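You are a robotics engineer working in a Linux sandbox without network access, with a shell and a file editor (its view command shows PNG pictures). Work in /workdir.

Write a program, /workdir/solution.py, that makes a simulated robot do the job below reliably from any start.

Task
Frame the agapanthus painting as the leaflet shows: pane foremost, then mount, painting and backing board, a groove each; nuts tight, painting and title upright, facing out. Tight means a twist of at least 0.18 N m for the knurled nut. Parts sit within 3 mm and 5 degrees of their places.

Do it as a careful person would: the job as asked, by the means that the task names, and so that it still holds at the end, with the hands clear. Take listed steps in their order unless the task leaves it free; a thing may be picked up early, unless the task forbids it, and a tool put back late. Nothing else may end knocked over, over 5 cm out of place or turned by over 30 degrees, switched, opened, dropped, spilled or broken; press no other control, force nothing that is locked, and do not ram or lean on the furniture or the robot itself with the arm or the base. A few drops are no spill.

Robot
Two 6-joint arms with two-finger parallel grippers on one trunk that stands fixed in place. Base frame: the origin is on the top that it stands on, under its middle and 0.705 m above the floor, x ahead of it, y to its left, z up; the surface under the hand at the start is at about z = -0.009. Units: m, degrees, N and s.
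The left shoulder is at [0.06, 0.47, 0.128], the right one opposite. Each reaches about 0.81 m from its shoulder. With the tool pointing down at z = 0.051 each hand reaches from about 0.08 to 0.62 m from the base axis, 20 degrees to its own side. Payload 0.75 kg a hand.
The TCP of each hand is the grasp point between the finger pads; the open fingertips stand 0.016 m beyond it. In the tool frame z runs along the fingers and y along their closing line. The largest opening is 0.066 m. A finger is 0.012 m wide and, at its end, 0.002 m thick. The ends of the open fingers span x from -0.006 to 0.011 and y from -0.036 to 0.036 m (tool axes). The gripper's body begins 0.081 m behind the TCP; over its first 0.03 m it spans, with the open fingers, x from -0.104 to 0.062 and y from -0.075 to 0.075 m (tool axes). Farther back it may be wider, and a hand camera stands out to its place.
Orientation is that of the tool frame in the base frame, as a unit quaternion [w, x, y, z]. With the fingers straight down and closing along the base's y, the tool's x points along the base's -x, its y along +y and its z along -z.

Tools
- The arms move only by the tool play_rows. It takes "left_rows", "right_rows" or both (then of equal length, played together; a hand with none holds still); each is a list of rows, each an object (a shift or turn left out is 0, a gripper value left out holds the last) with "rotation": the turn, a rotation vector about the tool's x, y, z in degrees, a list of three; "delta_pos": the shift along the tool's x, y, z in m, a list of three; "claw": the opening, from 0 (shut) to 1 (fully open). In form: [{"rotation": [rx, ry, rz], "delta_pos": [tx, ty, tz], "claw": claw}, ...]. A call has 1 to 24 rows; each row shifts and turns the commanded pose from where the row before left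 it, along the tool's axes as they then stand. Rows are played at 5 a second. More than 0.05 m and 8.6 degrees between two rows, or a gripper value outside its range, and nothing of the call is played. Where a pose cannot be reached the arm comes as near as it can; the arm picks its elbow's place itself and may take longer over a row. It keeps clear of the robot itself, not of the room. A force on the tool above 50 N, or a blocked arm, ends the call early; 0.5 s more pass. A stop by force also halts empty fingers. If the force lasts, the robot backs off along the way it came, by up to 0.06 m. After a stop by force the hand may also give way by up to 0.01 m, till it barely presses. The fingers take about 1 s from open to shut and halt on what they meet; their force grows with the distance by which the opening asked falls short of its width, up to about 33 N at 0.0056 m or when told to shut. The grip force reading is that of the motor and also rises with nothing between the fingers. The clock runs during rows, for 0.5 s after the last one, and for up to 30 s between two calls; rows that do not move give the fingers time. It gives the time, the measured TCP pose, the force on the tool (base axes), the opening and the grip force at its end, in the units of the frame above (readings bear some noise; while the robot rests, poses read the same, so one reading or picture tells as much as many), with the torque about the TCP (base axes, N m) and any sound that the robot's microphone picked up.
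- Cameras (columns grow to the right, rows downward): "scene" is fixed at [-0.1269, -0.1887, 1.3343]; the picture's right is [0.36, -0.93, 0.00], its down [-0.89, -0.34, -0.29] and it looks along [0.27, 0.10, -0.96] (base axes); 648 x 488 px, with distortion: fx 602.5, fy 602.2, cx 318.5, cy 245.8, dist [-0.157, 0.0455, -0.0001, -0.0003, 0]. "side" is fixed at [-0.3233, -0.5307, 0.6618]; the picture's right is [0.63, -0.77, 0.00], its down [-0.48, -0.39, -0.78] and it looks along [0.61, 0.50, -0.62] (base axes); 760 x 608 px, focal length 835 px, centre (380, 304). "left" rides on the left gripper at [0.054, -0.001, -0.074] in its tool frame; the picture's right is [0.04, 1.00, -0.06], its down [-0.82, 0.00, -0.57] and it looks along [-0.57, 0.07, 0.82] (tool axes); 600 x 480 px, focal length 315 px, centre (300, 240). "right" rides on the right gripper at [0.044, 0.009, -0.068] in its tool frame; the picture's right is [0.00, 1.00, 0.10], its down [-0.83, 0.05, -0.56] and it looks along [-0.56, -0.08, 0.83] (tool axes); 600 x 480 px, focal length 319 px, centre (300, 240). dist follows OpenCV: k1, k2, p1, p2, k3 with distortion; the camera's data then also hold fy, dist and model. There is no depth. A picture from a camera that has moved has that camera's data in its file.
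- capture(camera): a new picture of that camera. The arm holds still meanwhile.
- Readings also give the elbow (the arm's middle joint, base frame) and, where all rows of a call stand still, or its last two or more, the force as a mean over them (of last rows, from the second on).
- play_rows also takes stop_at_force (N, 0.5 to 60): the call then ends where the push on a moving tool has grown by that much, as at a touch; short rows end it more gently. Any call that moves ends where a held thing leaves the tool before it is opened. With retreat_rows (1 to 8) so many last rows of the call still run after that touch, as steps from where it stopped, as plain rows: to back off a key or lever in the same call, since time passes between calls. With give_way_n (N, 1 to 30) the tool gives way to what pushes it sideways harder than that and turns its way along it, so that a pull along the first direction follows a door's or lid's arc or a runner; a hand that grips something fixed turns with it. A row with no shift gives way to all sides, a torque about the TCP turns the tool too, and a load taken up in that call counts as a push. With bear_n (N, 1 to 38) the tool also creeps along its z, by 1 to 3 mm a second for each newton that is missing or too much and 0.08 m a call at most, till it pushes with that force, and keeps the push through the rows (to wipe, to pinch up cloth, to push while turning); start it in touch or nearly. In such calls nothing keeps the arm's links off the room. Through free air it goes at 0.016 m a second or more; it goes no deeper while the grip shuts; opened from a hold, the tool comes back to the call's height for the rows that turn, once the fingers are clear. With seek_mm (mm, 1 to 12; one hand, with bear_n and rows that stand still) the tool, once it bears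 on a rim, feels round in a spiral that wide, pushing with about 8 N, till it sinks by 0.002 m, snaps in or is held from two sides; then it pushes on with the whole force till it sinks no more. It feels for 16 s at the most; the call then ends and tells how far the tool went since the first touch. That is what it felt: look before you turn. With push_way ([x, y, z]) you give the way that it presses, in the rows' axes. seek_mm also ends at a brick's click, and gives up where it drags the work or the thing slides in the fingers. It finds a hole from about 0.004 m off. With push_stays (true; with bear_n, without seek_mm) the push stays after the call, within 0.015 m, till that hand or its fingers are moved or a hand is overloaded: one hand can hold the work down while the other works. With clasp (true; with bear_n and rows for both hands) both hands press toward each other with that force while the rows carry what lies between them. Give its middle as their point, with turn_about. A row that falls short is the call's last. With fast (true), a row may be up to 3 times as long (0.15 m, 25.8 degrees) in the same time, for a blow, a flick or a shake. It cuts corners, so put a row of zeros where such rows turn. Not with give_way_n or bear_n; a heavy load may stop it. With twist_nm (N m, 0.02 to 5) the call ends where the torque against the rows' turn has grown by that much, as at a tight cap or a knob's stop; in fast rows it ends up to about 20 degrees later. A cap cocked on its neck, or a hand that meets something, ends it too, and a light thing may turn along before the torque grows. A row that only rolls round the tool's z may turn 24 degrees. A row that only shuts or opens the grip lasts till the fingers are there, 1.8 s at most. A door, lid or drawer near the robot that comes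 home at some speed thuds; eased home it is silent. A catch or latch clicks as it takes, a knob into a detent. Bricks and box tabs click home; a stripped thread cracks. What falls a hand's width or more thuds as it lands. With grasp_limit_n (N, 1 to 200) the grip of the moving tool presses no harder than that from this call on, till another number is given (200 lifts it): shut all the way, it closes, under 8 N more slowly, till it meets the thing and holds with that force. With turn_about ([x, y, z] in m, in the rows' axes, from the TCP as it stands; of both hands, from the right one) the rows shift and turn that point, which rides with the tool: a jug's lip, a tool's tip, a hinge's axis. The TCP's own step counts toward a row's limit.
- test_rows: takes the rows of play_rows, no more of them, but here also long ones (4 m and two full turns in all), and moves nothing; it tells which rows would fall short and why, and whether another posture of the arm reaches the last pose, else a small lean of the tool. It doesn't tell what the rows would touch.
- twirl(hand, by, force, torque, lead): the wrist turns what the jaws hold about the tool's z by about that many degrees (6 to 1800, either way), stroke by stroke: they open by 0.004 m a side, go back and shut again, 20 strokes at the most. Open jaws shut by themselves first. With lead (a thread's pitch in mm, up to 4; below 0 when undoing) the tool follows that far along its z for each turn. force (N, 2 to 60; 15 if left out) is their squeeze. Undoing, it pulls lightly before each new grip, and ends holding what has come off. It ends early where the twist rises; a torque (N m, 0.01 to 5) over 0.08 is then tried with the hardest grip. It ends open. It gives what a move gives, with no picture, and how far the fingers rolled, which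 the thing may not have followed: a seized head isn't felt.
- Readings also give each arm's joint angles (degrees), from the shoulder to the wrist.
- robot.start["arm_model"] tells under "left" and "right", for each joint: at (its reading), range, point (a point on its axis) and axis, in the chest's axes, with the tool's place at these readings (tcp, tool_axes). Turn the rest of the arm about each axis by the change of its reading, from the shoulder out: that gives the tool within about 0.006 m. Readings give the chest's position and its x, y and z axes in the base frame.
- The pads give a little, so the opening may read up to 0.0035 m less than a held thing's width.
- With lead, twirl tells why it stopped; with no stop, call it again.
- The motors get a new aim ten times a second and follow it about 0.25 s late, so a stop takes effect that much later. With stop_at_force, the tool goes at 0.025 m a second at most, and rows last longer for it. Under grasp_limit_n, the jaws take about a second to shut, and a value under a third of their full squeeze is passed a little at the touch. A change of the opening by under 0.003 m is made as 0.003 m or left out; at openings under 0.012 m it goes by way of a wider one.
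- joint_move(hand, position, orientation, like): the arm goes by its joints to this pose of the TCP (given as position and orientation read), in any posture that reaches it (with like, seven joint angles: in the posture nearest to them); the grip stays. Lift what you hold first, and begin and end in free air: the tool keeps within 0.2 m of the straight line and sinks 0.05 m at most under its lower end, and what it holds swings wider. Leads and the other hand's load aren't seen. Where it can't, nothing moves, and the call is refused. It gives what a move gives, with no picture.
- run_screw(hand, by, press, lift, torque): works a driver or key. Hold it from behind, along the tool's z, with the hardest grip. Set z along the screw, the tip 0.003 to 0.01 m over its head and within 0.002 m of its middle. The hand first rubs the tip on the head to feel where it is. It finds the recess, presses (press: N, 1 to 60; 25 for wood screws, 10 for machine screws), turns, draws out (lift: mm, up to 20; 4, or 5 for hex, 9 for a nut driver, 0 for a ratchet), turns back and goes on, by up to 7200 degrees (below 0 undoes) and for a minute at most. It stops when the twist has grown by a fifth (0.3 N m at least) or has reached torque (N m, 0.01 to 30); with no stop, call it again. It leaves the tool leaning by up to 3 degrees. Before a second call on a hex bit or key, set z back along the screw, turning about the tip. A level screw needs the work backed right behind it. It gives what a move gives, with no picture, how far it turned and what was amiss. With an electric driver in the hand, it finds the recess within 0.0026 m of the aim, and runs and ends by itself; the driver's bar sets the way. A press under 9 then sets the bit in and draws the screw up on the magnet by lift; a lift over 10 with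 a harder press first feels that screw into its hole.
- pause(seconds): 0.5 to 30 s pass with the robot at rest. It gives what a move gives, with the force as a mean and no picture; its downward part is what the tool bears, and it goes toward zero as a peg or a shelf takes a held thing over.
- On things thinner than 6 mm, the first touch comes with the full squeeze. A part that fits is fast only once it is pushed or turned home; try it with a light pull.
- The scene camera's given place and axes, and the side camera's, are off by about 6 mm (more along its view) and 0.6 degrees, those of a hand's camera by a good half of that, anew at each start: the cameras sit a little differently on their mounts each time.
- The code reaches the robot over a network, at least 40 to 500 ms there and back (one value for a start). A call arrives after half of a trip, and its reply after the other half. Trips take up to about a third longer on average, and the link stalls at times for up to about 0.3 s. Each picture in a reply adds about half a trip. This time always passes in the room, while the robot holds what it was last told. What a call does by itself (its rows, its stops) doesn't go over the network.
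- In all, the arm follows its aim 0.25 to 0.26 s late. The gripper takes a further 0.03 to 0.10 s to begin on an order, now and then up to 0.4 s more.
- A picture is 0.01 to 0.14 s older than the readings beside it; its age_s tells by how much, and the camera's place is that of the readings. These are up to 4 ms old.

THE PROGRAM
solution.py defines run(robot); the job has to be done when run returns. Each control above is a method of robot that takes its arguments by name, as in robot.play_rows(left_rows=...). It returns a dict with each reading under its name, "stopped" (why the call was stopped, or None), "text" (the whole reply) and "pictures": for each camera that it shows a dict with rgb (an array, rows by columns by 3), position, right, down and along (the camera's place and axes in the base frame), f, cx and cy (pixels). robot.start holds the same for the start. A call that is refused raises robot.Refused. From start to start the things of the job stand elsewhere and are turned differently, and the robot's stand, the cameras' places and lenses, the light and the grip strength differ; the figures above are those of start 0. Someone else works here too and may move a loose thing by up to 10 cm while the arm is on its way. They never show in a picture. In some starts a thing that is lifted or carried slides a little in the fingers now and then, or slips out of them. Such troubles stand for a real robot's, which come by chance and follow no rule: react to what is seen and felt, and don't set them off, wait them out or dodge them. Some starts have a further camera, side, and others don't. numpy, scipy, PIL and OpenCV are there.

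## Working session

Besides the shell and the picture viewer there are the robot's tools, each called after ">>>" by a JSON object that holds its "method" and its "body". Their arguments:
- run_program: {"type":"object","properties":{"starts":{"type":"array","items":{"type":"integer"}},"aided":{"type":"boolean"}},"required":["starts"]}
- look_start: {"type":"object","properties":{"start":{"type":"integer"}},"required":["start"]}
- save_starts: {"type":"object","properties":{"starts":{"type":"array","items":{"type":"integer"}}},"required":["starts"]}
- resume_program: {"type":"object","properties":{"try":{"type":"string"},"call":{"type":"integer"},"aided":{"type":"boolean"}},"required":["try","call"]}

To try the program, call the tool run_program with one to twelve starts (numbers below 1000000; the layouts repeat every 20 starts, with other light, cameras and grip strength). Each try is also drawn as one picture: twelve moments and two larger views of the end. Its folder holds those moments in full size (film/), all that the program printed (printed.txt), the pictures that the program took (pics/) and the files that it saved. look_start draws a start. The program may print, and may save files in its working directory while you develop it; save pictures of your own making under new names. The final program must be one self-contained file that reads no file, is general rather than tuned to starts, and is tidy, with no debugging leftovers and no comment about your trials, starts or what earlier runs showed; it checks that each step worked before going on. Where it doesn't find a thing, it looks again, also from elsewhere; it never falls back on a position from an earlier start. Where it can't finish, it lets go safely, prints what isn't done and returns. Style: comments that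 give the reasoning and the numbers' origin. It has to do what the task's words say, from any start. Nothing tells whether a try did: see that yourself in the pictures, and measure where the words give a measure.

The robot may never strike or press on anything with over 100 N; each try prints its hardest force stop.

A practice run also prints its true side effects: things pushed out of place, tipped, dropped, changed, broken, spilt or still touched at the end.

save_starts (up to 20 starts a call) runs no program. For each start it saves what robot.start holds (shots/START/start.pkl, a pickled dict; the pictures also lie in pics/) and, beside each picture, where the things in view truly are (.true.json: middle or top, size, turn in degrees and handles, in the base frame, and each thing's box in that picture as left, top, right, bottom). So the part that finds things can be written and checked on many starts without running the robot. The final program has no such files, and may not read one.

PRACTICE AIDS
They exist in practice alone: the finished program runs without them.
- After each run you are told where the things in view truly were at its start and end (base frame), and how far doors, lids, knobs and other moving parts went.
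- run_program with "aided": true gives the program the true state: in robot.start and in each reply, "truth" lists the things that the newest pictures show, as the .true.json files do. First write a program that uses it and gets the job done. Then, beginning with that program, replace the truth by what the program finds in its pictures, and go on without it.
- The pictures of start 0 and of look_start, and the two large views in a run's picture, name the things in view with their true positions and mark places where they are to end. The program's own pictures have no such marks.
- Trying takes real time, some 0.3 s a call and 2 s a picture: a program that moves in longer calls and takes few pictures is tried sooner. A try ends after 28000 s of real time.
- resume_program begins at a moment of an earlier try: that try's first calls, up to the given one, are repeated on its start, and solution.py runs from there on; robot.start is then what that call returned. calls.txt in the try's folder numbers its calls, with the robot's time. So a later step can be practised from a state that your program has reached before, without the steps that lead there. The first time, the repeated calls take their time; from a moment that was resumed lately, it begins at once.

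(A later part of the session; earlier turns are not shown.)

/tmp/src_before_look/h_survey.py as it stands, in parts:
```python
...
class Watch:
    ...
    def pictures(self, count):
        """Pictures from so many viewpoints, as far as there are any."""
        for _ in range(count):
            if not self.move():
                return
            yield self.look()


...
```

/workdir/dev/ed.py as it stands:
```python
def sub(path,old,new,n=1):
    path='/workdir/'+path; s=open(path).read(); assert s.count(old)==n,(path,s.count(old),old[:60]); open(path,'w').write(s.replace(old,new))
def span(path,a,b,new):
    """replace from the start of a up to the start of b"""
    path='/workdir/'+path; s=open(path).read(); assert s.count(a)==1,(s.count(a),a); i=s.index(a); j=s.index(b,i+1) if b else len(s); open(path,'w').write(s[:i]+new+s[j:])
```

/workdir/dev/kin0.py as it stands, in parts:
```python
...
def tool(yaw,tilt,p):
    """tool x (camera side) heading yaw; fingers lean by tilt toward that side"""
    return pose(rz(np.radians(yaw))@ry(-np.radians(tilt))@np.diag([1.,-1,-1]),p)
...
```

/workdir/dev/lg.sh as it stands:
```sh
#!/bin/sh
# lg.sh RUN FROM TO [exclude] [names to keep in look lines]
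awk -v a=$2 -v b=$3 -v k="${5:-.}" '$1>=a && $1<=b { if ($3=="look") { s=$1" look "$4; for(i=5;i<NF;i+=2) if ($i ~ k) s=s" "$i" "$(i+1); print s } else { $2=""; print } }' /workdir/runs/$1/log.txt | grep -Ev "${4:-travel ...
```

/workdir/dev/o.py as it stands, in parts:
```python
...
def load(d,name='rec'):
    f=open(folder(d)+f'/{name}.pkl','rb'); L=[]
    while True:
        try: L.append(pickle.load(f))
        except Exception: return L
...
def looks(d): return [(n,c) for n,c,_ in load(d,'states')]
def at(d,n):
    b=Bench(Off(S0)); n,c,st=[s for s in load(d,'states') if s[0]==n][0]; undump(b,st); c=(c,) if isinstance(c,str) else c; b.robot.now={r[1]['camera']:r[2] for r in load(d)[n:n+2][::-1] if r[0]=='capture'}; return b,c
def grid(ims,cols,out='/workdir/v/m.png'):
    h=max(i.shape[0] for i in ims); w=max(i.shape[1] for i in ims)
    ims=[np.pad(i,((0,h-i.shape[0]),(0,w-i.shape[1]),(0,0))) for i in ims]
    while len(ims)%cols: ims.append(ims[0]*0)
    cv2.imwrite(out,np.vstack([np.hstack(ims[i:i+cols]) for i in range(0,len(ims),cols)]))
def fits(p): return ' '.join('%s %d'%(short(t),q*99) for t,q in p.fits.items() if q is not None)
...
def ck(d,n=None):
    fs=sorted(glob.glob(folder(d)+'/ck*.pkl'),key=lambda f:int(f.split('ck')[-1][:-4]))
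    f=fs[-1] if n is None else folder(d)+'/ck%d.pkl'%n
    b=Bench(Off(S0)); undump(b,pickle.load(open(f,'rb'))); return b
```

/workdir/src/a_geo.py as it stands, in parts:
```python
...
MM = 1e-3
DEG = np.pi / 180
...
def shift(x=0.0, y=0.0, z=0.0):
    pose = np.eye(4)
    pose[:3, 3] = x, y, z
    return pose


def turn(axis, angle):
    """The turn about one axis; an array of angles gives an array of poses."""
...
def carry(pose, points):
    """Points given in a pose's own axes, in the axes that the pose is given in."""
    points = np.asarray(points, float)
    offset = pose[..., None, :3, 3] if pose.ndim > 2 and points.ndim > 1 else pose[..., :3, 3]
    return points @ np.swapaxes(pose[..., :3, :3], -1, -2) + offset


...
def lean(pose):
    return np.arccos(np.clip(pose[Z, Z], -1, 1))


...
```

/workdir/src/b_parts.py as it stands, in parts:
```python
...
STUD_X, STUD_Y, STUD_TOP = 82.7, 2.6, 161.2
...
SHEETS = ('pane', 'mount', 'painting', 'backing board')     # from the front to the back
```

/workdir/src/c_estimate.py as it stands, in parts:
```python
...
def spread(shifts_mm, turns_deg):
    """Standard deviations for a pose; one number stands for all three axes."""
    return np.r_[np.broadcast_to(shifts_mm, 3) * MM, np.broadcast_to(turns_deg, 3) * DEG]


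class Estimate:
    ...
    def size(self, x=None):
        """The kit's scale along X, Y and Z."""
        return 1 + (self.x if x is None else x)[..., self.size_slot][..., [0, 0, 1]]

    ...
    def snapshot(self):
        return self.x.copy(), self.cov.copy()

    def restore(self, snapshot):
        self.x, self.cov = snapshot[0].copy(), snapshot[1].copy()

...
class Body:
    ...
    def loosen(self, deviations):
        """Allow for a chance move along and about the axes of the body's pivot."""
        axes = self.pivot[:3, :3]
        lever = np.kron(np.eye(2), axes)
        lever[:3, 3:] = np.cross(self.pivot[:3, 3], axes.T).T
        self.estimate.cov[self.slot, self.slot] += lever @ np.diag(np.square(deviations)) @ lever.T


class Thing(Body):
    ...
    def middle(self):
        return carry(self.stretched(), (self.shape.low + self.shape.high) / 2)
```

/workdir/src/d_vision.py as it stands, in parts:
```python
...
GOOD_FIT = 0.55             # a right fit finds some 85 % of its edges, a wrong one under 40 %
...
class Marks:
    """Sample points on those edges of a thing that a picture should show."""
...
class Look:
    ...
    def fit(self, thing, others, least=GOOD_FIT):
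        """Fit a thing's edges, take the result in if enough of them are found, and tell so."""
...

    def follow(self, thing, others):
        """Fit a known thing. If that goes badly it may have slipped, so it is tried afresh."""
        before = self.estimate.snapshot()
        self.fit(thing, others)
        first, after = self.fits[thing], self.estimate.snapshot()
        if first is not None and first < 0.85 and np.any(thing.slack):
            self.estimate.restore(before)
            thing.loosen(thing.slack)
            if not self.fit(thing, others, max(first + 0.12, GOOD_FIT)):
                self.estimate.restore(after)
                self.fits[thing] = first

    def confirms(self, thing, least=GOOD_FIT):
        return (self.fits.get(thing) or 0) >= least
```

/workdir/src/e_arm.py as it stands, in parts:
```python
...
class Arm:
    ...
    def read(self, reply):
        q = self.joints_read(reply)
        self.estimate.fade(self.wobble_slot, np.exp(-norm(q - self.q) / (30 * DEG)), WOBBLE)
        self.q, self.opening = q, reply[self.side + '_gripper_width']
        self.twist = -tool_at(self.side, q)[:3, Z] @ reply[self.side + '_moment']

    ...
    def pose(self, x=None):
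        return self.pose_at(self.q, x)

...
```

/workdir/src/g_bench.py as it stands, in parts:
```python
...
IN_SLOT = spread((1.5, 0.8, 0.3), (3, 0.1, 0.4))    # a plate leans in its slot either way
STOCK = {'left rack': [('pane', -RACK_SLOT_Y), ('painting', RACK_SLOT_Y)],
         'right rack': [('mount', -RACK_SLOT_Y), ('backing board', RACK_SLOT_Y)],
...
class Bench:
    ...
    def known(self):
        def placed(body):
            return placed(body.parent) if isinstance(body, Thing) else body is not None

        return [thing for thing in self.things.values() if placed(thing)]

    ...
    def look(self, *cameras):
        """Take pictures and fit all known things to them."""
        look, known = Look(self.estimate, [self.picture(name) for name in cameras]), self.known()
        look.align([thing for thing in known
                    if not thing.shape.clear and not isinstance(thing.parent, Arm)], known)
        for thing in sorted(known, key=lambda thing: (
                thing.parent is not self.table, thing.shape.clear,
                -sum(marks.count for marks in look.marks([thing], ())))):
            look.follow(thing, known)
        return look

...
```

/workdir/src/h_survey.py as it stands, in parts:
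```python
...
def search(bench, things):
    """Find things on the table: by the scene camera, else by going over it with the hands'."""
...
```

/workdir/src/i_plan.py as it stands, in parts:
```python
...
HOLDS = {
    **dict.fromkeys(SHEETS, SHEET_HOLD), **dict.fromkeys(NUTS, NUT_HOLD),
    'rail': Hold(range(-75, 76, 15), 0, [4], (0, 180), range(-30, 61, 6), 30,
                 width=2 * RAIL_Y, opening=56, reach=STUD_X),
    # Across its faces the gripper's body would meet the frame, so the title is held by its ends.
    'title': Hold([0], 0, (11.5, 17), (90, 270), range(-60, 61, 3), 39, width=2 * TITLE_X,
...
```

View /workdir/runs/042_start196/o074.jpg

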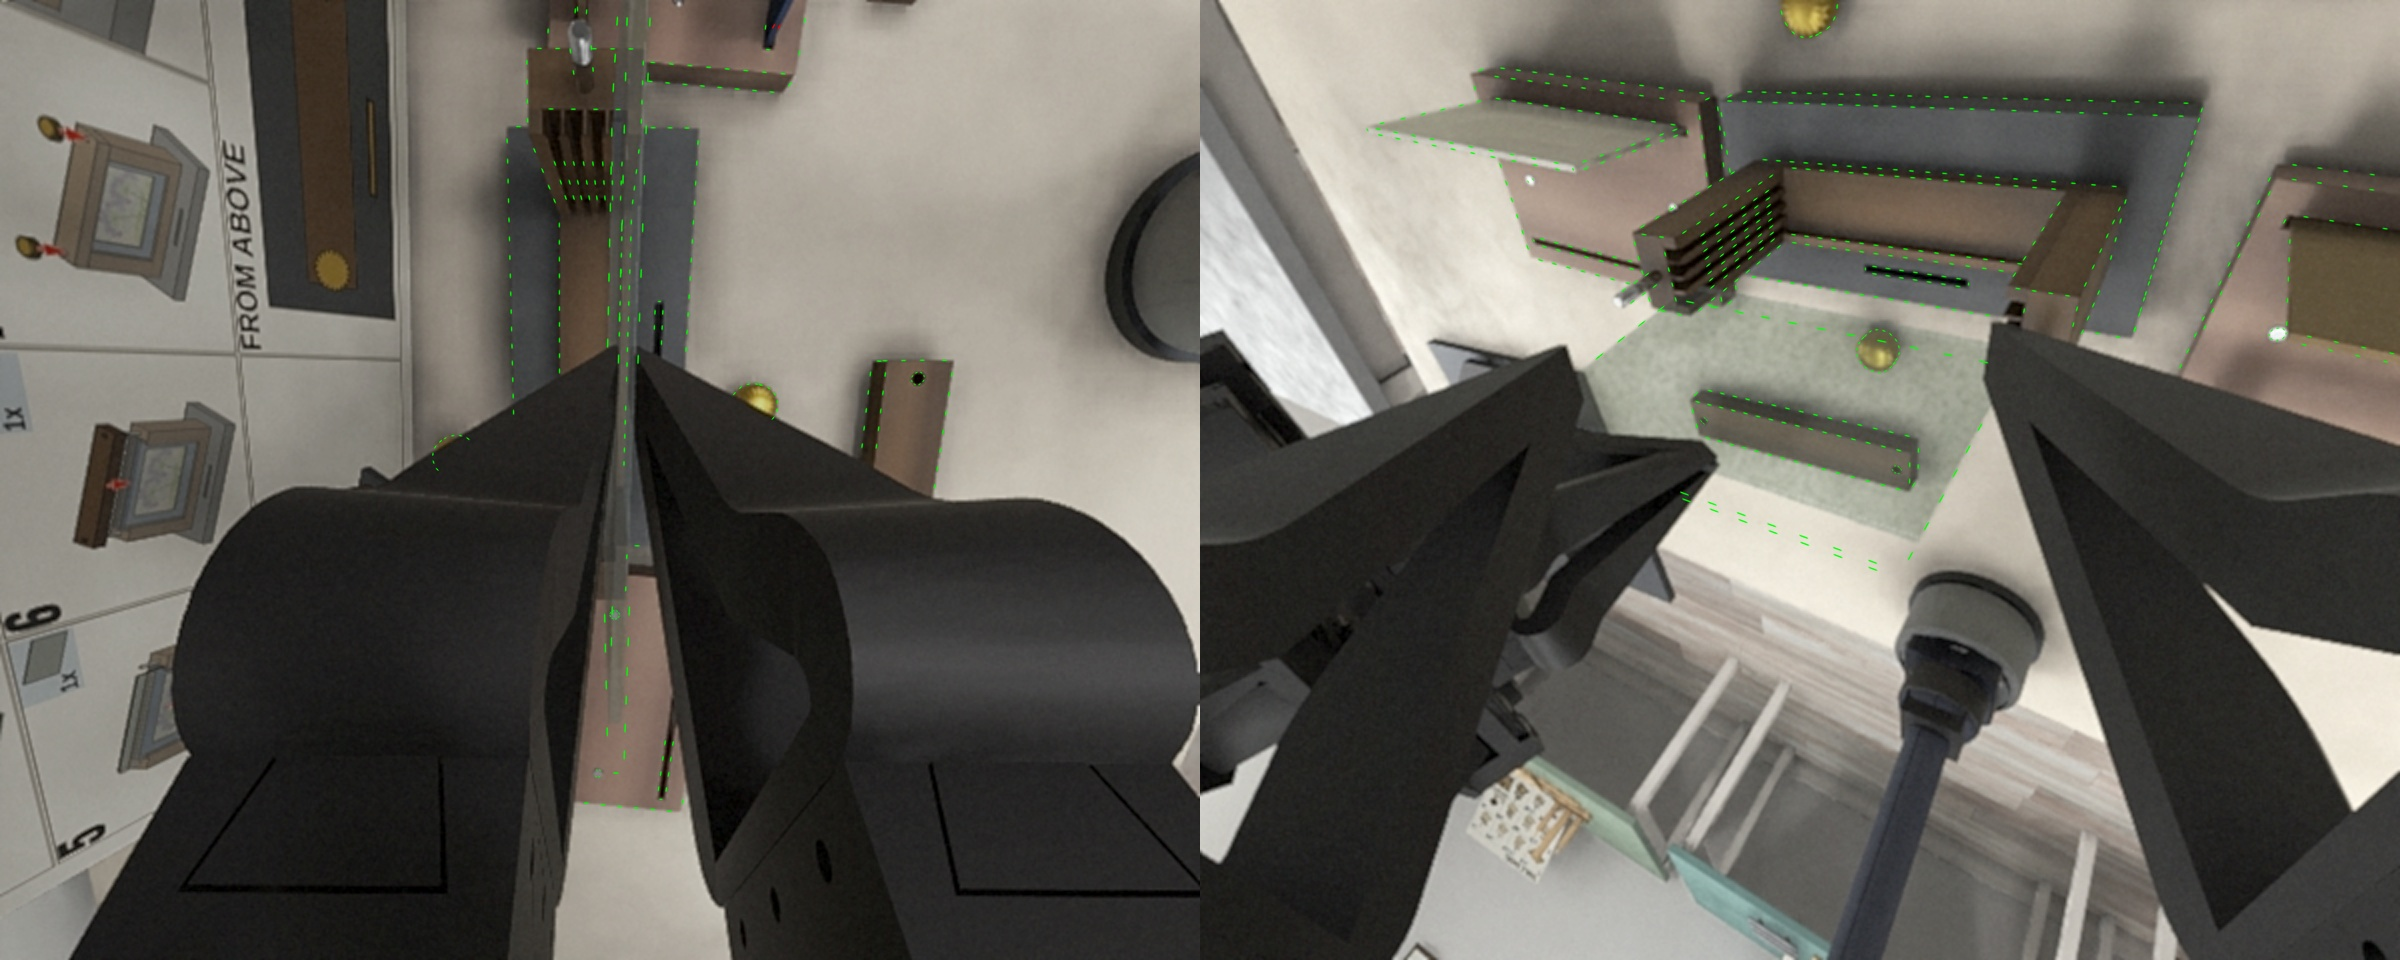

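```bash
cd /workdir && cat dev/inh.py; cat > dev/sl.py <<'EOF'
exec(open('/workdir/dev/o.py').read())
d,name,tn,a,z=sys.argv[1],sys.argv[2],sys.argv[3],int(sys.argv[4]),int(sys.argv[5])
R=load(d)
for n,c in looks(d):
    if not a<=n<=z: continue
    b,c=at(d,n); t=b.things[name]
    T=[u for r in R[n:n+len(c)] for u in r[2].get('truth',[]) if tn in u['name']]
    if not T: continue
    u=min(T,key=lambda u:norm(u['centre']-t.middle()))
    s=''
    if isinstance(t.parent,Arm): s='true mid in hand %s est %s w %.1f'%((carry(inv(t.parent.pose()),u['centre'])/MM).round(1),(carry(inv(t.parent.pose()),t.middle())/MM).round(1),t.parent.opening/MM)
    print(n,''.join(x[0] for x in c),'true-est',((u['centre']-t.middle())/MM).round(1),'tilt',u['tilt'],'est %.1f'%(lean(t.pose())/DEG),s)
EOF
OMP_NUM_THREADS=1 python3 dev/sl.py 042_start196 pane pane 40 230
```

```text
import re,glob,sys,numpy as np,collections
np.set_printoptions(precision=1,suppress=True,linewidth=200)
D=collections.defaultdict(list)
for f in sorted(glob.glob(f'/workdir/runs/{sys.argv[1]}*/log.txt')):
    name=None;last=None
    for l in open(f):
        if '=====' in l:
            if last is not None: D[name].append(last)
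            name=l.split('=====')[1].strip().split()[-1];last=None
        m=re.search(r'measure .* in \[(.*?)\]',l)
        if m and 'TROUBLE' not in l: last=np.array(m.group(1).split(),float)
for k,v in D.items():
    v=np.array(v); print(k,len(v),'med abs',np.median(abs(v),0),'max',abs(v).max(0))
for k in sys.argv[2:]: print(np.array(D[k]))
40 r true-est [-2.   1.2 -1. ] tilt 3 est 2.5 
44 s true-est [-1.9  1.5 -0.8] tilt 3 est 2.5 
47 l true-est [-2.1  1.2 -0.8] tilt 3 est 2.6 
49 l true-est [-2.   1.2 -1. ] tilt 3 est 2.5 
54 s true-est [ -1.2   1.5 -14.2] tilt 1 est 0.2 true mid in hand [-15.7   1.4  54.3] est [-8.8  0.  41.9] w 2.0
61 lr true-est [ -1.3   0.9 -20.3] tilt 3 est 5.2 true mid in hand [-16.4   2.2  54.4] est [-6.9 -0.4 36.6] w 2.0
66 lr true-est [ -1.4   1.5 -18.7] tilt 3 est 3.7 true mid in hand [-16.3   2.2  54.6] est [-7.  -0.3 38.5] w 2.0
73 lr true-est [ -1.8   1.8 -13.8] tilt 2 est 1.9 true mid in hand [-16.6   2.1  53.9] est [-9.  -0.3 42.3] w 2.0
77 lr true-est [ -2.1   1.7 -14.3] tilt 2 est 2.1 true mid in hand [-16.6   2.6  54. ] est [-8.9 -0.1 41.9] w 2.0
82 lr true-est [ -2.1   1.9 -14.2] tilt 2 est 2.1 true mid in hand [-16.6   2.6  53.9] est [-8.9 -0.1 42. ] w 2.0
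86 lr true-est [ -2.    1.9 -14.2] tilt 2 est 2.1 true mid in hand [-16.7   2.6  54. ] est [-8.9 -0.1 42.1] w 2.0
94 s true-est [ -1.3   1.3 -14.5] tilt 2 est 2.0 true mid in hand [-16.3   1.8  54.5] est [-8.9 -0.1 42.1] w 2.0
95 s true-est [ -1.1   1.2 -14.4] tilt 2 est 2.0 true mid in hand [-16.3   1.6  54.5] est [-8.9 -0.1 42.1] w 2.0
101 lr true-est [ -1.    2.  -16.8] tilt 4 est 4.7 true mid in hand [-16.7   2.   54.4] est [-7.2 -0.2 40.5] w 2.0
105 lr true-est [ -1.5   0.5 -15.3] tilt 4 est 4.9 true mid in hand [-16.4   2.1  54.6] est [-9.  -0.3 41.4] w 2.0
126 lr true-est [ -1.3   9.6 -14.8] tilt 10 est 1.8 true mid in hand [-22.9   2.   50.8] est [-8.  -0.3 41.5] w 2.0
130 lr true-est [ -0.8   9.7 -14.7] tilt 10 est 1.9 true mid in hand [-23.    1.6  50.7] est [-8.1 -0.3 41.5] w 2.0
135 lr true-est [ -0.8   9.9 -14.8] tilt 10 est 1.9 true mid in hand [-23.2   1.6  50.7] est [-8.1 -0.3 41.6] w 2.0
139 lr true-est [ -0.8   9.8 -14.8] tilt 10 est 1.8 true mid in hand [-23.2   1.6  50.8] est [-8.  -0.3 41.6] w 2.0
151 lr true-est [-1.1  8.2 -9.7] tilt 12 est 0.6 true mid in hand [-28.2   1.5  46.5] est [-16.3  -0.2  42.3] w 2.0
155 lr true-est [-1.1  5.5 -5.5] tilt 12 est 5.4 true mid in hand [-28.3   1.3  46.1] est [-20.8  -0.2  44.2] w 2.0
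159 lr true-est [-1.1  5.6 -5.4] tilt 12 est 5.5 true mid in hand [-28.3   1.3  45.9] est [-20.8  -0.2  44.2] w 2.0
162 lr true-est [-2.2 26.5  0.2] tilt 33 est 4.3 true mid in hand [-40.7   3.2  26.8] est [-20.8  -0.2  44.1] w 2.3
165 lr true-est [-0.1 29.4  6. ] tilt 39 est 3.5 true mid in hand [-41.4   1.3  22.5] est [-23.1  -0.3  46.1] w 2.0
168 lr true-est [-0.3 30.2  6. ] tilt 39 est 3.4 true mid in hand [-41.9   1.5  21.8] est [-23.1  -0.2  46.1] w 2.0
175 s true-est [-0.3 30.1  6.8] tilt 39 est 2.8 true mid in hand [-41.6   1.6  21.4] est [-23.1  -0.2  46.1] w 2.0
176 s true-est [-0.3 30.1  6.8] tilt 39 est 2.8 true mid in hand [-41.6   1.6  21.4] est [-23.1  -0.2  46.1] w 2.0
182 lr true-est [-1.2 29.8  6.2] tilt 39 est 4.7 true mid in hand [-41.4   2.1  21.9] est [-23.1  -0.2  46.1] w 2.0
187 lr true-est [-1.7 29.8  6.2] tilt 39 est 4.7 true mid in hand [-41.4   2.7  22.1] est [-23.1  -0.2  46.2] w 2.0
191 lr true-est [-1.8 29.8  6.2] tilt 39 est 4.7 true mid in hand [-41.5   2.7  22.1] est [-23.1  -0.2  46.2] w 2.0
196 lr true-est [-1.8 29.8  6.2] tilt 39 est 4.7 true mid in hand [-41.4   2.8  22. ] est [-23.1  -0.3  46.3] w 2.0
205 s true-est [-1.6 29.8  6. ] tilt 39 est 4.6 true mid in hand [-41.6   2.6  22.3] est [-23.1  -0.3  46.3] w 2.0
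206 s true-est [-1.5 29.8  6. ] tilt 39 est 4.6 true mid in hand [-41.6   2.5  22.3] est [-23.1  -0.3  46.3] w 2.0
212 lr true-est [-1.4 26.9  7.6] tilt 32 est 4.6 true mid in hand [-41.3   2.2  21.6] est [-28.9  -0.2  46.6] w 2.0
217 lr true-est [-1.5 26.8  7.5] tilt 32 est 4.6 true mid in hand [-41.2   2.3  21.6] est [-28.9  -0.3  46.5] w 2.0
221 lr true-est [-1.6 26.8  7.6] tilt 32 est 4.6 true mid in hand [-41.2   2.3  21.6] est [-28.9  -0.3  46.5] w 2.0
226 lr true-est [-1.6 26.7  7.7] tilt 32 est 4.6 true mid in hand [-41.1   2.3  21.6] est [-28.9  -0.3  46.5] w 2.0
```

```bash
cd /workdir && python3 - <<'EOF'
import re,glob,numpy as np,os
for f in sorted(glob.glob('runs/0[2-4]*/log.txt')):
    name=None;out=[];n=0
    for l in open(f):
        if '=====' in l: name=l.split('=====')[1].strip(); seen=False
        if ' take ' in l: n+=1
        m=re.search(r'measure .* in \[(.*?)\]',l)
        if m and name:
            v=np.array(m.group(1).split(),float)
            if (abs(v[:3]).max()>5 or abs(v[3:]).max()>7) and not seen: out.append('%s@%s %s'%(name[:6],l.split()[0],v[[0,2,4]])); seen=True
        if 'left the tool' in l and 'STOP' in l: out.append('LEFT %s@%s'%(name,l.split()[0]))
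    if out: print(os.path.basename(os.path.dirname(f)),n,'; '.join(out)[:200])
print(len(glob.glob('runs/0[2-4]*/log.txt')))
EOF
```

```text
024_start34 2 LEFT first nut@118
025_start34 1 LEFT first nut@104; LEFT first nut@123
027_start41 8 LEFT title@1067
027_start45 2 pane@95 [-12.1  -3.2   6.3]; mount@174 [-6.2 -3.7  3.1]; mount@225 [-4.1 -6.4  2. ]; mount@386 [-29.3  -4.5  16.3]; LEFT mount@388
027_start48 8 first @525 [-1.4 -0.2  7.2]; title@917 [ -0.3 -10.1   1.2]
032_start140 3 painti@135 [ 1.4 -0.2 -0.1]
032_start142 8 second@1187 [-0.6 -0.7  1.7]
032_start143 5 pane@133 [-0.2  6.  -0.2]
032_start144 9 backin@389 [ 9.5  1.2 -6.4]
032_start145 2 pane@76 [ 1.4  5.7 -0.4]
032_start148 1 pane@161 [ 5.1  1.9 -2.2]
032_start150 6 mount@179 [-5.7  3.3  3.1]; rail@449 [ 2.7 -7.9  0.7]; LEFT second nut@486
033_start149 8 second@440 [ 0.7  1.  -8.1]
033_start151 8 backin@174 [-2.5 -7.8  0.8]; LEFT first nut@337
033_start153 8 LEFT first nut@271
033_start156 8 second@328 [-1.6  0.5  7.2]
040_start152 5 LEFT None@22
041_start160 8 backin@185 [  1.4 -14.9  -0.2]
041_start163 8 painti@166 [ 0.4 -8.3 -0.3]
041_start171 8 LEFT first nut@558; title@833 [ 0.1 -0.5  0. ]; title@981 [ 0. -0.  0.]
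041_start188 9 title@1112 [ 0.2 -7.9 -0.2]
042_start164 8 pane@67 [-1.1 -5.6  0.3]; mount@147 [-1.6 -5.2  1.6]
042_start167 7 pane@63 [-5.1 -3.8  2.8]; painti@224 [-1.1 -7.6 -0.1]; backin@298 [-7.5 -1.5  6.1]; second@699 [-2.  -5.8  0.2]; LEFT second nut@707
042_start172 10 mount@104 [ 0.1 -6.4 -0.3]; title@891 [-0.  -0.1 -0. ]
042_start175 9 pane@70 [-1.2 -5.2  0.8]
042_start196 1 pane@140 [-12.1  -3.    6.6]; pane@229 [-10.2  -3.4   6.8]
63
```

```bash
cd /workdir && sh dev/lg.sh 042_start167 590 745 'travel' 'fram|seco|rail' | cut -c1-140
```

```text
590 look l fram 92 rail 90
590 check_seating [0 0 -0.5] (6)
590 DONE first nut miss 0.5
590 ===== second nut
594 look s fram 85 seco 91 rail 79
594 __init__ PLAN second nut left ease 0.61 tilt 30 (0)
598 look l fram 86 seco 99
599 settle l [-0.6 -0.9 0.7 0.3 0 -0.1] (0)
600 look l fram 92 seco 99
602 settle l [0.3 -0.7 -0.6 -0.1 -0.3 0.1] (1)
604 take w 23.0 (10)
605 look s fram 86 rail 79
613 look lr fram 89 rail 78 seco 99
613 measure [-1.1 -1.3 23.5 -1.1 -1.3 23.5] d 0.48 in [0.2 -0.1 1 -2 -2.5 0] (2)
613 settle l [-0.7 -0.8 -0.6 -1.6 -2 0.1] (0)
614 nod 10 [-1.7 -1.2 5 -1.7 -1.2 5] 
615 settle l [-0.7 1.2 -2.3 -1.4 -1.7 1] (1)
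618 settle l [-0.1 0.6 0.2 -1.4 -1.6 -2.6] (3)
620 look lr fram 89 rail 71 seco 95
620 measure [-0.1 0.5 3.8 -0.1 0.5 3.8] d 0.43 in [0.3 -0.2 1.5 -2.3 -2.9 0] (2)
625 settle l [-0.4 0.3 -0.4 -0.3 -0.2 -1.9] (5)
626 nod -5 [-0.1 0 -2.7 -0.1 0 -2.7] 
627 nod -9 [-0.2 0 -2.8 -0.2 0 -2.8] 
629 look lr fram 89 rail 63 seco 92
629 measure [-0.3 0.2 -2.3 -0.3 0.2 -2.3] d 0.41 in [0.2 -0.1 2 -2.2 -2.7 0.1] (2)
630 nod 4 [-1.6 0.3 -0.1 -1.6 0.3 -0.1] 
642 settle l [-0.9 -1.1 -2.4 1.2 1.9 -9.4] (12)
644 look lr fram 88 rail 67 seco 88
644 measure [-0.4 0.8 -0.3 -0.4 0.8 -0.3] d 0.43 in [0.6 -0.3 1.2 -2.3 -2.9 0.1] (2)
670 settle l [1.6 -0.4 0.8 0.7 0.7 -11.1] TROUBLE the left arm does not come to where it is sent
671 !!!!! TROUBLE the left arm does not come to where it is sent
671 ===== second nut
675 look s fram 76 rail 79 seco 99
675 __init__ PLAN second nut left ease 1.00 tilt 26 (0)
676 look s fram 75 rail 75 seco 99
683 look lr fram 32 rail 64 seco 90
688 look lr fram 19 rail 24 seco 88
693 look lr fram 33 rail 42 seco 95
697 look lr fram 34 rail 39 seco 96
699 measure [-2.7 1.8 4.5 -2.7 1.8 4.5] d 0.52 in [-2 1.3 -5.8 0.1 0.2 -0.1] TROUBLE the second nut cannot be made out over its place
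700 !!!!! TROUBLE the second nut cannot be made out over its place
700 ===== second nut
704 look s fram 62 rail 72 seco 99
704 __init__ PLAN second nut left ease 1.00 tilt 26 RELAY (87 226 149) (0)
705 look s fram 63 rail 73 seco 99
707 STOP in row 13 (left hand): the held thing left the tool
707 !!!!! TROUBLE the left arm was stopped on its way: stopped in row 13 (left hand): the held thing left the tool
707 ===== second nut
714 look r fram 11 rail 13 seco 20
717 look r fram 8 rail 9 seco 0
722 look s fram 15 rail 11
722 find second nut 0.8  (0)
727 look r fram 5 seco 19 rail 2
730 look r fram 14 rail 20
733 look r fram 16 seco 11 rail 7
738 look s fram 11 seco 69 rail 5
738 !!!!! TROUBLE the frame is not seen where it was
738 ===== second nut
739 look s fram 84 rail 72
739 !!!!! TROUBLE no hand can bring the second nut to its place
739 ===== second nut
740 look s fram 86 rail 72
740 !!!!! TROUBLE no hand can bring the second nut to its place
740 ===== second nut
741 look s fram 84 rail 72
741 !!!!! TROUBLE no hand can bring the second nut to its place
741 ===== second nut
742 look s fram 85 rail 75
742 !!!!! TROUBLE no hand can bring the second nut to its place
742 ===== second nut
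743 look s fram 85 rail 75
743 !!!!! TROUBLE no hand can bring the second nut to its place
743 cpu 222
```

```bash
cd /workdir && cat dev/tn2.py; OMP_NUM_THREADS=1 python3 dev/tn2.py 042_start167 'second nut' 598 745; grep -E "nod -" runs/042_start167/log.txt | tail -5 | cut -c1-100
```

```text
"""tn2.py RUN name end FROM TO: true nut pose over the stud's top, and the estimate"""
exec(open('/workdir/dev/o.py').read())
d,name=sys.argv[1:3]; a,z=map(int,sys.argv[3:5])
for n,c,st in load(d,'states'):
    if a<=n<=z and len(c)==2:
        b,c=at(d,n); tr=[t for cam in c for t in b.robot.now[cam].get('truth',[])]
        L=b.look(*c); t=b.things[name]; s=min([frame_seats(b.frame,name,e)[0] for e in (1,-1)],key=lambda s:s.miss(t))
        T=min([x for x in tr if 'nut' in x['name']],key=lambda x:norm(x['centre']-t.middle())); F=[t for t in tr if 'standing' in t['name']][0]
        e=inv(s.pose(LEAD_IN+9))@t.at(0,0,9)
        P=shift(*F['centre'][:2],F['centre'][2]-F['size'][2]/2)@turn(Z,F['yaw']*DEG)
        tc=carry(inv(P),T['centre'])/MM-b.estimate.size()*(s.point+(0,0,LEAD_IN+9))
        print(n,'true',tc.round(1),T['tilt'],'est',(e[:3,3]/MM).round(1),'%.0f'%(lean(t.pose())/DEG),F['centre'],F['yaw'])
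612 true [ 0.6  2.  23.1] 3 est [ 1.1  1.8 23.5] 4 [0.366, 0.038, 0.062] 68.0
619 true [ 0.4 -0.2  3.1] 0 est [ 0.6 -0.5  3.8] 3 [0.366, 0.038, 0.062] 68.0
628 true [ 0.1  0.7 -3.9] 0 est [ 0.3 -0.2 -2.3] 1 [0.366, 0.038, 0.062] 68.0
643 true [ 0.4 -1.6 -2.9] 0 est [ 0.4 -0.5 -0.3] 2 [0.364, 0.038, 0.062] 67.0
682 true [ 4.4 -0.5  0.1] 3 est [ 2.3 -0.1  7.6] 2 [0.367, 0.036, 0.068] 69.0
687 true [ 4.4 -0.5  0.1] 3 est [ 2.8 -0.4  6.4] 3 [0.367, 0.036, 0.068] 69.0
692 true [ 4.7 -0.1  1.1] 3 est [ 3.  -0.5  4.3] 1 [0.367, 0.036, 0.068] 70.0
696 true [ 4.7 -0.1  1.1] 3 est [ 3.  -0.5  4.5] 1 [0.367, 0.036, 0.068] 70.0
368   653 nod -9 [-0.1 -1.  -6.5 -0.1 -0.6 -6.6] -> -7.489 (1 calls 0.0s)
414   744 nod -5 [-0.3  0.  -4.5 -0.3  0.  -4.5] -> -5.141 (1 calls 0.0s)
415   745 nod -9 [-0.4 -0.1 -4.5 -0.4 -0.1 -4.5] -> -5.110 (1 calls 0.0s)
626  1133 nod -5 [-0.1 -0.  -2.7 -0.1 -0.  -2.7] -> -3.124 (1 calls 0.0s)
627  1134 nod -9 [-0.2  0.  -2.8 -0.2  0.  -2.8] -> -3.210 (1 calls 0.0s)
```

```bash
cd /workdir && python3 - <<'EOF'
import re,glob,numpy as np,os
IN=[];OUT=[]
for f in sorted(glob.glob('runs/03[2-9]*/log.txt')+glob.glob('runs/04*/log.txt')):
    name=None;seq=[]
    for l in open(f):
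        if '=====' in l: name=l.split('=====')[1].strip(); seq=[]
        if not name or 'nut' not in name: continue
        m=re.search(r' nod (\S+) \[(.*?)\] -> (\S+)',l)
        if m:
            h=float(m.group(1)); z=float(m.group(3))
            if h==-5: seq=['%.1f'%z]
            elif h<0: seq.append('%.1f'%z)
            elif h==4 and seq: OUT.append('/'.join(seq)+'^%.1f'%z); seq=[]
        m=re.search(r'measure \[(.*?)\]',l)
        if m and seq: seq.append('m'+m.group(1).split()[2])
        if ' release ' in l and seq: IN.append(seq[0]+seq[-1]); seq=[]
print('IN',' '.join(IN)); print('OUT',' '.join(OUT))
EOF
```

```text
IN -1.4m-5.1 -4.1m-5.4 -2.0m-3.8 -4.5m-4.7 -3.3m-3.3 -4.5m-4.5 -2.8m-3.6 -2.4m-4.7 -3.4m-5.5 -1.6m-5.7 -4.2m-4.5 -3.3m-4.1 -1.6m-6.7 -5.3m-4.3 -4.8m-4.9 -4.4m-4.1 -6.1m-5.2 -2.4m-6.2 -3.4m-6.4 -3.6m-3.7 -3.4m-3.3 -5.3m-4.8 -5.5m-5.2 -4.6m-4.4 -5.0m-5. -4.3m-4.4 -4.6m-4.8 0.70.7 0.30.3 -0.1-0.1 -4.7m-4.7 0.90.9 0.10.1 -4.6m-4.6 -6.3m-6.6 -4.4m-6.6 -4.5m-5.1 -4.1m-3.9 -4.9m-4.4 -4.3m-4.2 -3.1m-3.6 -4.2m-4.5 -5.4m-5.8 -2.3m-6. -4.6m-6.4 -3.8m-4.8 -5.5m-4.8 -5.6m-4.9 -4.5m-4.4 -4.1m-4.1 -6.6m-6.5 -5.2m-4.7 -2.4m-5.9 -4.6m-5.3 -4.3m-4.8 -2.6m-6.9 -2.1m-5.4 -4.8m-4.5 -5.0m-4.8 -4.0m-3.8 -2.6m-4.8 -5.3m-5.3 -5.1m-4.7 -3.4m-4.2 -4.3m-4.5 -3.7m-3.3 -3.6m-3.5 -4.8m-5.7 -4.6m-5. -3.8m-5.2 -5.2m-5.2 -4.5m-4.1 -4.9m-4.7 -3.8m-5.9 -5.3m-5.6
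OUT -1.3/-1.4^1.2 -1.1/-1.1^2.4 -0.8^1.4 -2.3/-2.3^-2.5 2.2^18.1 -0.7^5.0 0.1^5.5 0.6^3.9 1.1^6.5 -0.4^4.6 -1.0^4.3 -0.0^6.3 -0.4^3.1 -0.1^2.2 0.8^3.4 0.6^3.3 -2.8/-2.8^5.3 -2.9/-2.9^5.5 -3.5/-3.7/m-2.9^2.7 -0.8^6.0 0.1^2.8 -1.2/-1.3^2.7 -0.7^-0.6 -0.9^5.6 -1.7/-1.8^4.0 -1.8/-1.8^1.9 -2.3/-2.3^1.8 -2.3/-2.3^6.2 -2.2/-2.2^9.8 0.1^6.0 -1.9/-1.9^5.0 -1.1/-1.1^1.7 -1.5/-1.6^5.2 -0.9^6.7 -1.4/-1.4^1.1 -1.9/-2.0^1.3 -0.4^5.2 -0.8^3.1 -1.2/-1.1^4.3 -0.8^7.0 -0.7^-0.4 -0.1^4.0 -3.1/-3.2/m-2.3^-0.1 -0.6^3.4 -1.8/-1.9^4.7 -1.2/-1.8^5.7 -1.5/-1.8^2.8
```

```bash
cd /workdir && cat > dev/dips.py <<'EOF'
exec(open('/workdir/dev/o.py').read())
import re
rows=[]
for f in sorted(glob.glob('runs/03[2-9]*/log.txt')+glob.glob('runs/04*/log.txt')):
    d=f.split('/')[1]; name=None; ev=[]; cur=None
    for l in open(f):
        if '=====' in l: name=l.split('=====')[1].strip(); cur=None
        if not name or 'nut' not in name: continue
        m=re.search(r' nod (\S+) \[(.*?)\] -> (\S+)',l); n=int(l.split()[0]) if m else 0
        if m:
            h=float(m.group(1)); z=float(m.group(3))
            if h==-5: cur=dict(n=n,z=z,up=None); ev.append(cur)
            elif h<-5 and cur: cur.update(n=n,z=z)
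            elif h==4 and cur: cur.update(up=z,nu=n)
    if not any(e['up'] is not None for e in ev): continue
    try: R=load(d); b=ck(d)
    except Exception as e: continue
    sz=b.estimate.size()
    def true(n):
        tr=R[n][2].get('truth',[]); F=[t for t in tr if 'standing' in t['name']]; N=[t for t in tr if 'nut' in t['name']]
        if not F or not N: return '?'
        F=F[0]; T=max(N,key=lambda t:t['centre'][2])
        P=shift(*F['centre'][:2],F['centre'][2]-F['size'][2]/2)@turn(Z,F['yaw']*DEG); c=carry(inv(P),T['centre'])/MM
        c=c-sz*(np.sign(c[0])*STUD_X,STUD_Y,STUD_TOP+9); return '%.1f(r%.1f t%d)'%(c[2],norm(c[:2]),T['tilt'])
    print(d[2:],' | '.join('%.1f=%s%s'%(e['z'],true(e['n']),' IN' if e['up'] is None else ' ^%.1f=%s'%(e['up'],true(e['nu']).split('(')[0])) for e in ev if e['z']<-1.4 or (e['up'] or 9)<1))
EOF
OMP_NUM_THREADS=1 python3 dev/dips.py
```

```text
2_start141 -4.1=-4.6(r0.7 t0) IN | -1.4=-0.6(r0.6 t0) ^1.2=2.4 | -5.4=-4.6(r0.6 t0) IN
2_start142 -4.4=-3.3(r0.6 t5) IN | -4.6=-3.3(r0.5 t0) IN
2_start144 -3.3=-4.0(r0.9 t0) IN | -4.6=-4.0(r0.2 t0) IN
2_start146 -2.3=-2.6(r0.9 t0) ^-2.5=-2.6 | -3.2=-2.6(r0.5 t0) IN | -5.0=-2.6(r0.2 t0) IN
3_start149 -4.4=-4.2(r1.3 t0) IN | -3.3=-4.2(r0.5 t0) IN
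3_start155 -5.7=-4.5(r0.9 t0) IN | -6.6=-4.5(r0.9 t0) IN
3_start156 -2.8=-2.5(r1.0 t0) ^5.3=4.5 | -2.9=-2.5(r1.0 t0) ^5.5=4.5 | -3.6=-2.5(r0.7 t0) IN | -3.7=-2.5(r0.4 t0) ^2.7=2.5 | -3.4=-2.5(r0.4 t0) IN
3_start157 -5.3=-3.9(r0.3 t0) IN | -5.8=-3.9(r0.6 t0) IN
3_start158 -4.6=-5.9(r0.3 t0) IN | -4.9=-5.9(r0.2 t0) IN
1_start170 -3.2=-4.6(r0.7 t0) IN | -4.2=-4.6(r1.6 t0) IN
1_start171 -0.7=-0.8(r2.2 t2) ^-0.6=-0.8 | -5.5=-5.8(r0.7 t0) IN | -5.9=-5.8(r0.7 t0) IN
1_start174 -5.5=-5.0(r0.5 t0) IN | -5.6=-5.0(r0.6 t0) IN
1_start176 -1.8=-0.5(r1.0 t2) ^4.0=4.5 | -1.8=-0.5(r0.8 t2) ^1.9=2.5 | -2.3=-0.5(r0.8 t1) ^1.8=3.5 | -2.3=-0.5(r1.9 t0) ^6.2=7.5 | -2.2=-0.5(r1.9 t1) ^9.8=10.5 | -1.9=-0.5(r0.8 t1) ^5.0=6.5 | -1.6=-0.5(r0.8 t2) ^5.2=6.5 | -1.4=-0.5(r0.8 t4) ^1.1=2.5 | -2.0=-0.5(r1.0 t3) ^1.3=2.5 | -4.5=-2.5(r1.0 t0) IN | -4.1=-2.5(r0.6 t0) IN
2_start164 -5.0=-3.9(r0.5 t0) IN | -4.0=-3.9(r0.9 t0) IN
2_start166 -5.3=-3.2(r0.6 t0) IN | -0.7=-0.2(r1.5 t2) ^-0.4=-0.2 | -5.3=-3.2(r0.4 t0) IN
2_start167 -5.1=-3.9(r0.8 t0) IN | -3.2=-3.9(r0.7 t0) ^-0.1=-3.9
2_start172 -3.8=-3.3(r0.6 t0) IN | -3.7=-3.3(r0.4 t0) IN
2_start175 -1.9=-0.9(r1.6 t1) ^4.7=5.1 | -5.9=-4.9(r0.8 t0) IN | -5.5=-4.9(r0.8 t0) IN
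2_start179 -4.5=-4.3(r0.4 t0) IN | -1.8=-1.3(r1.4 t1) ^5.7=5.7 | -1.8=-1.3(r0.4 t2) ^2.8=2.7 | -4.9=-4.3(r0.4 t0) IN
```

```bash
cd /workdir && python3 - <<'EOF'
import re,glob,numpy as np,os,collections
D=collections.defaultdict(list); low=[]
for f in sorted(glob.glob('runs/04[12]*/log.txt')+glob.glob('runs/033*/log.txt')):
    if '196' in f: continue
    name=None;last=None
    for l in open(f):
        if '=====' in l: name=l.split('=====')[1].strip()[:4]
        if ' look lr' in l:
            m=re.search(name+r' (\d+)',l); last=(int(m.group(1)) if m else -1,l.split()[0])
        if ' measure ' in l and 'TROUBLE' not in l:
            D[name].append(last[0])
            if last[0]<72: low.append('%s %s@%s:%d'%(f.split('/')[1][2:].replace('_start',':'),name,last[1],last[0]))
for k,v in D.items(): print(k,len(v),np.percentile(v,[0,5,10,25,50,90]))
print(low)
EOF
```

```text
pane 98 [78.   82.85 84.   88.25 91.5  97.  ]
moun 102 [70.   76.05 81.1  84.25 88.   94.  ]
pain 99 [78.  83.  88.8 91.  93.  97. ]
back 113 [71.  85.6 88.  90.  94.  97. ]
rail 95 [80. 85. 87. 91. 95. 99.]
firs 113 [74.  86.6 89.  93.  95.  99. ]
seco 108 [76.  85.  86.7 92.  96.  99. ]
titl 177 [75. 80. 85. 92. 97. 99.]
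['3:168 moun@93:70', '1:170 moun@116:70', '1:170 back@205:71']
```

```bash
cd /workdir && cp -r src src_042 && cat > /tmp/e2.py <<'EOF'
import sys; sys.path.insert(0,'dev')
from ed import *
span('src/d_vision.py','    def follow(self, thing, others):','    def confirms(', '''    def follow(self, thing, others, slips):
        """Fit a known thing. If that goes badly it may have slipped, so it is tried afresh
        within each of these spreads."""
        before = self.estimate.snapshot()
        self.fit(thing, others)
        for slip in filter(np.any, slips):
            best, after = self.fits[thing], self.estimate.snapshot()
            if best is None or best > 0.85:
                return
            self.estimate.restore(before)
            thing.loosen(slip)
            if not self.fit(thing, others, max(best + 0.12, GOOD_FIT)):
                self.estimate.restore(after)
                self.fits[thing] = best

''')
sub('src/g_bench.py','''            look.follow(thing, known)
''','''            # It takes both hands' cameras to tell how far a thing has slid in the fingers.
            watched = isinstance(thing.parent, Arm) and len(cameras) > 1
            look.follow(thing, known, [thing.slack] + watched * [SLID, 2 * SLID])
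''')
sub('src/g_bench.py','''STOCK = {''','''SLID = spread((4, 0.3, 6), (0.3, 4, 0.3))           # along the pads, in the tool's axes
STOCK = {''')
EOF
python3 /tmp/e2.py; cat > dev/slide.py <<'EOF'
"""slide.py names runs: displace the in-hand estimate and see whether a two-camera look gets it back"""
exec(open('/workdir/dev/o.py').read())
import collections
names=sys.argv[1].split(','); rnd=np.random.default_rng(1); S=collections.defaultdict(list)
for d in sys.argv[2:]:
    seen=collections.Counter(); 
    for n,c,st in load(d,'states'):
        held=[k for k,v in st['B'].items() if str(v.get('parent')).startswith('arm') and not k.startswith('cam')]
        if len(c)!=2 or not held or not any(k in held[0] for k in names): continue
        seen[held[0]]+=1
        if seen[held[0]]>2: continue
        b,c=at(d,n); t=b.things[held[0]]; L=b.look(*c); q0=L.fits[t]; ref=inv(b.frame.pose())@t.pose()
        if (q0 or 0)<.75: continue
        for dist,ang in ((7,0),(14,3),(20,8)) if t.name in SHEETS else ((5,0),(10,6)):
            b,c=at(d,n); t=b.things[held[0]]; tool=t.parent.pose()
            t.base=turn(Y,rnd.choice([-1,1])*ang*DEG)@inv(tool)@shift(z=dist*MM)@tool@t.base
            t0=time.process_time(); L=b.look(*c); e=inv(b.frame.pose())@t.pose()
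            ends=np.outer((-1,1),(HOLDS[t.name].reach,0,0))*MM; err=norm(carry(e,ends)-carry(ref,ends),axis=1).max()/MM
            S[t.name[-4:],dist].append((err,L.fits[t] or 0,d[-3:],n,time.process_time()-t0))
for k,v in S.items():
    print(k,'ok %d/%d'%(sum(e<1.2 for e,*_ in v),len(v)),'t %.1f'%np.mean([x[-1] for x in v]),' '.join('%s@%d:%.0f/%.0f'%(d,n,e,q*99) for e,q,d,n,_ in v if e>=1.2))
EOF
export OMP_NUM_THREADS=1; (python3 dev/slide.py pane 042_start161 042_start162 042_start164 042_start166 042_start169 042_start172 042_start175 042_start178 042_start179 042_start191 > /tmp/a.txt 2>&1 &  python3 dev/slide.py moun,pain,back,rail,nut,title 042_start161 042_start162 042_start164 042_start166 > /tmp/b.txt 2>&1; wait); cat /tmp/a.txt /tmp/b.txt
```

```text
('pane', 7) ok 10/20 t 0.6 161@61:9/80 162@60:3/94 164@66:3/80 164@73:2/91 166@62:2/94 172@57:11/77 172@63:11/86 175@60:8/79 179@58:1/93 191@57:1/89
('pane', 14) ok 7/20 t 0.6 161@61:18/70 164@66:20/63 164@73:2/84 166@57:2/96 169@60:2/75 169@66:11/76 172@57:19/73 175@60:13/68 175@65:13/73 178@58:12/66 178@65:1/84 179@58:15/82 191@57:12/75
('pane', 20) ok 0/20 t 0.6 161@61:41/58 161@70:14/81 162@60:24/68 162@66:10/71 164@66:27/62 164@73:4/75 166@57:21/56 166@62:3/86 169@60:2/80 169@66:7/70 172@57:22/71 172@63:16/79 175@60:47/61 175@65:32/71 178@58:19/59 178@65:3/71 179@58:3/77 179@68:4/74 191@57:22/62 191@65:4/70
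('ount', 7) ok 8/8 t 0.7 
('ount', 14) ok 8/8 t 0.8 
('ount', 20) ok 7/8 t 0.9 166@112:4/89
('ting', 7) ok 7/8 t 0.7 166@162:2/97
('ting', 14) ok 7/8 t 0.7 166@162:2/95
('ting', 20) ok 6/8 t 0.8 161@171:32/59 166@162:3/94
('oard', 7) ok 8/8 t 0.6 
('oard', 14) ok 6/8 t 0.6 166@203:2/95 166@209:2/97
('oard', 20) ok 5/8 t 0.7 164@262:3/86 166@203:3/75 166@209:1/92
('rail', 5) ok 8/8 t 0.6 
('rail', 10) ok 8/8 t 0.6 
(' nut', 5) ok 11/15 t 0.6 161@578:3/91 162@346:1/99 164@625:3/84 166@528:2/96
(' nut', 10) ok 10/15 t 0.6 161@313:2/99 161@578:3/91 162@346:1/99 164@625:1/90 166@521:2/89
('itle', 5) ok 4/8 t 0.7 161@808:5/96 162@834:5/99 164@835:5/97 166@814:6/99
('itle', 10) ok 1/8 t 0.8 161@803:10/80 161@808:1/95 162@828:2/95 162@834:5/95 164@829:11/85 164@835:6/94 166@814:2/99
```

```bash
cd /workdir && cat > dev/pz.py <<'EOF'
exec(open('/workdir/dev/o.py').read())
ims=[]
for a in sys.argv[1:]:
    d,n=a.split(':'); b,c=at('04*start'+d,int(n)); L=b.look(*c); t=b.things['pane']; p=L.pictures[t.parent.side=='left']
    m=Marks(p,t,b.known()); c=m.pixels.mean(0); k=1.5; W,H=480,360; M=np.c_[k*np.eye(2),np.array([W,H])/2-k*c]
    im=cv2.warpAffine(p.rgb[:,:,::-1],M,(W,H),flags=cv2.INTER_CUBIC)
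    for u in m.pixels: cv2.circle(im,tuple((M@np.r_[u,1]).round().astype(int).tolist()),1,(0,0,255),-1)
    cv2.putText(im,'%s own %d obs %d'%(a,Marks(L.pictures[t.parent.side!='left'],t,b.known()).count,m.count),(5,15),0,.5,(255,255,0)); ims.append(im)
grid(ims,4)
EOF
OMP_NUM_THREADS=1 python3 dev/pz.py 161:61 162:60 164:66 166:57 169:60 172:57 175:60 178:58 179:58 191:57 196:61 196:66
```

```text
(no output)
```

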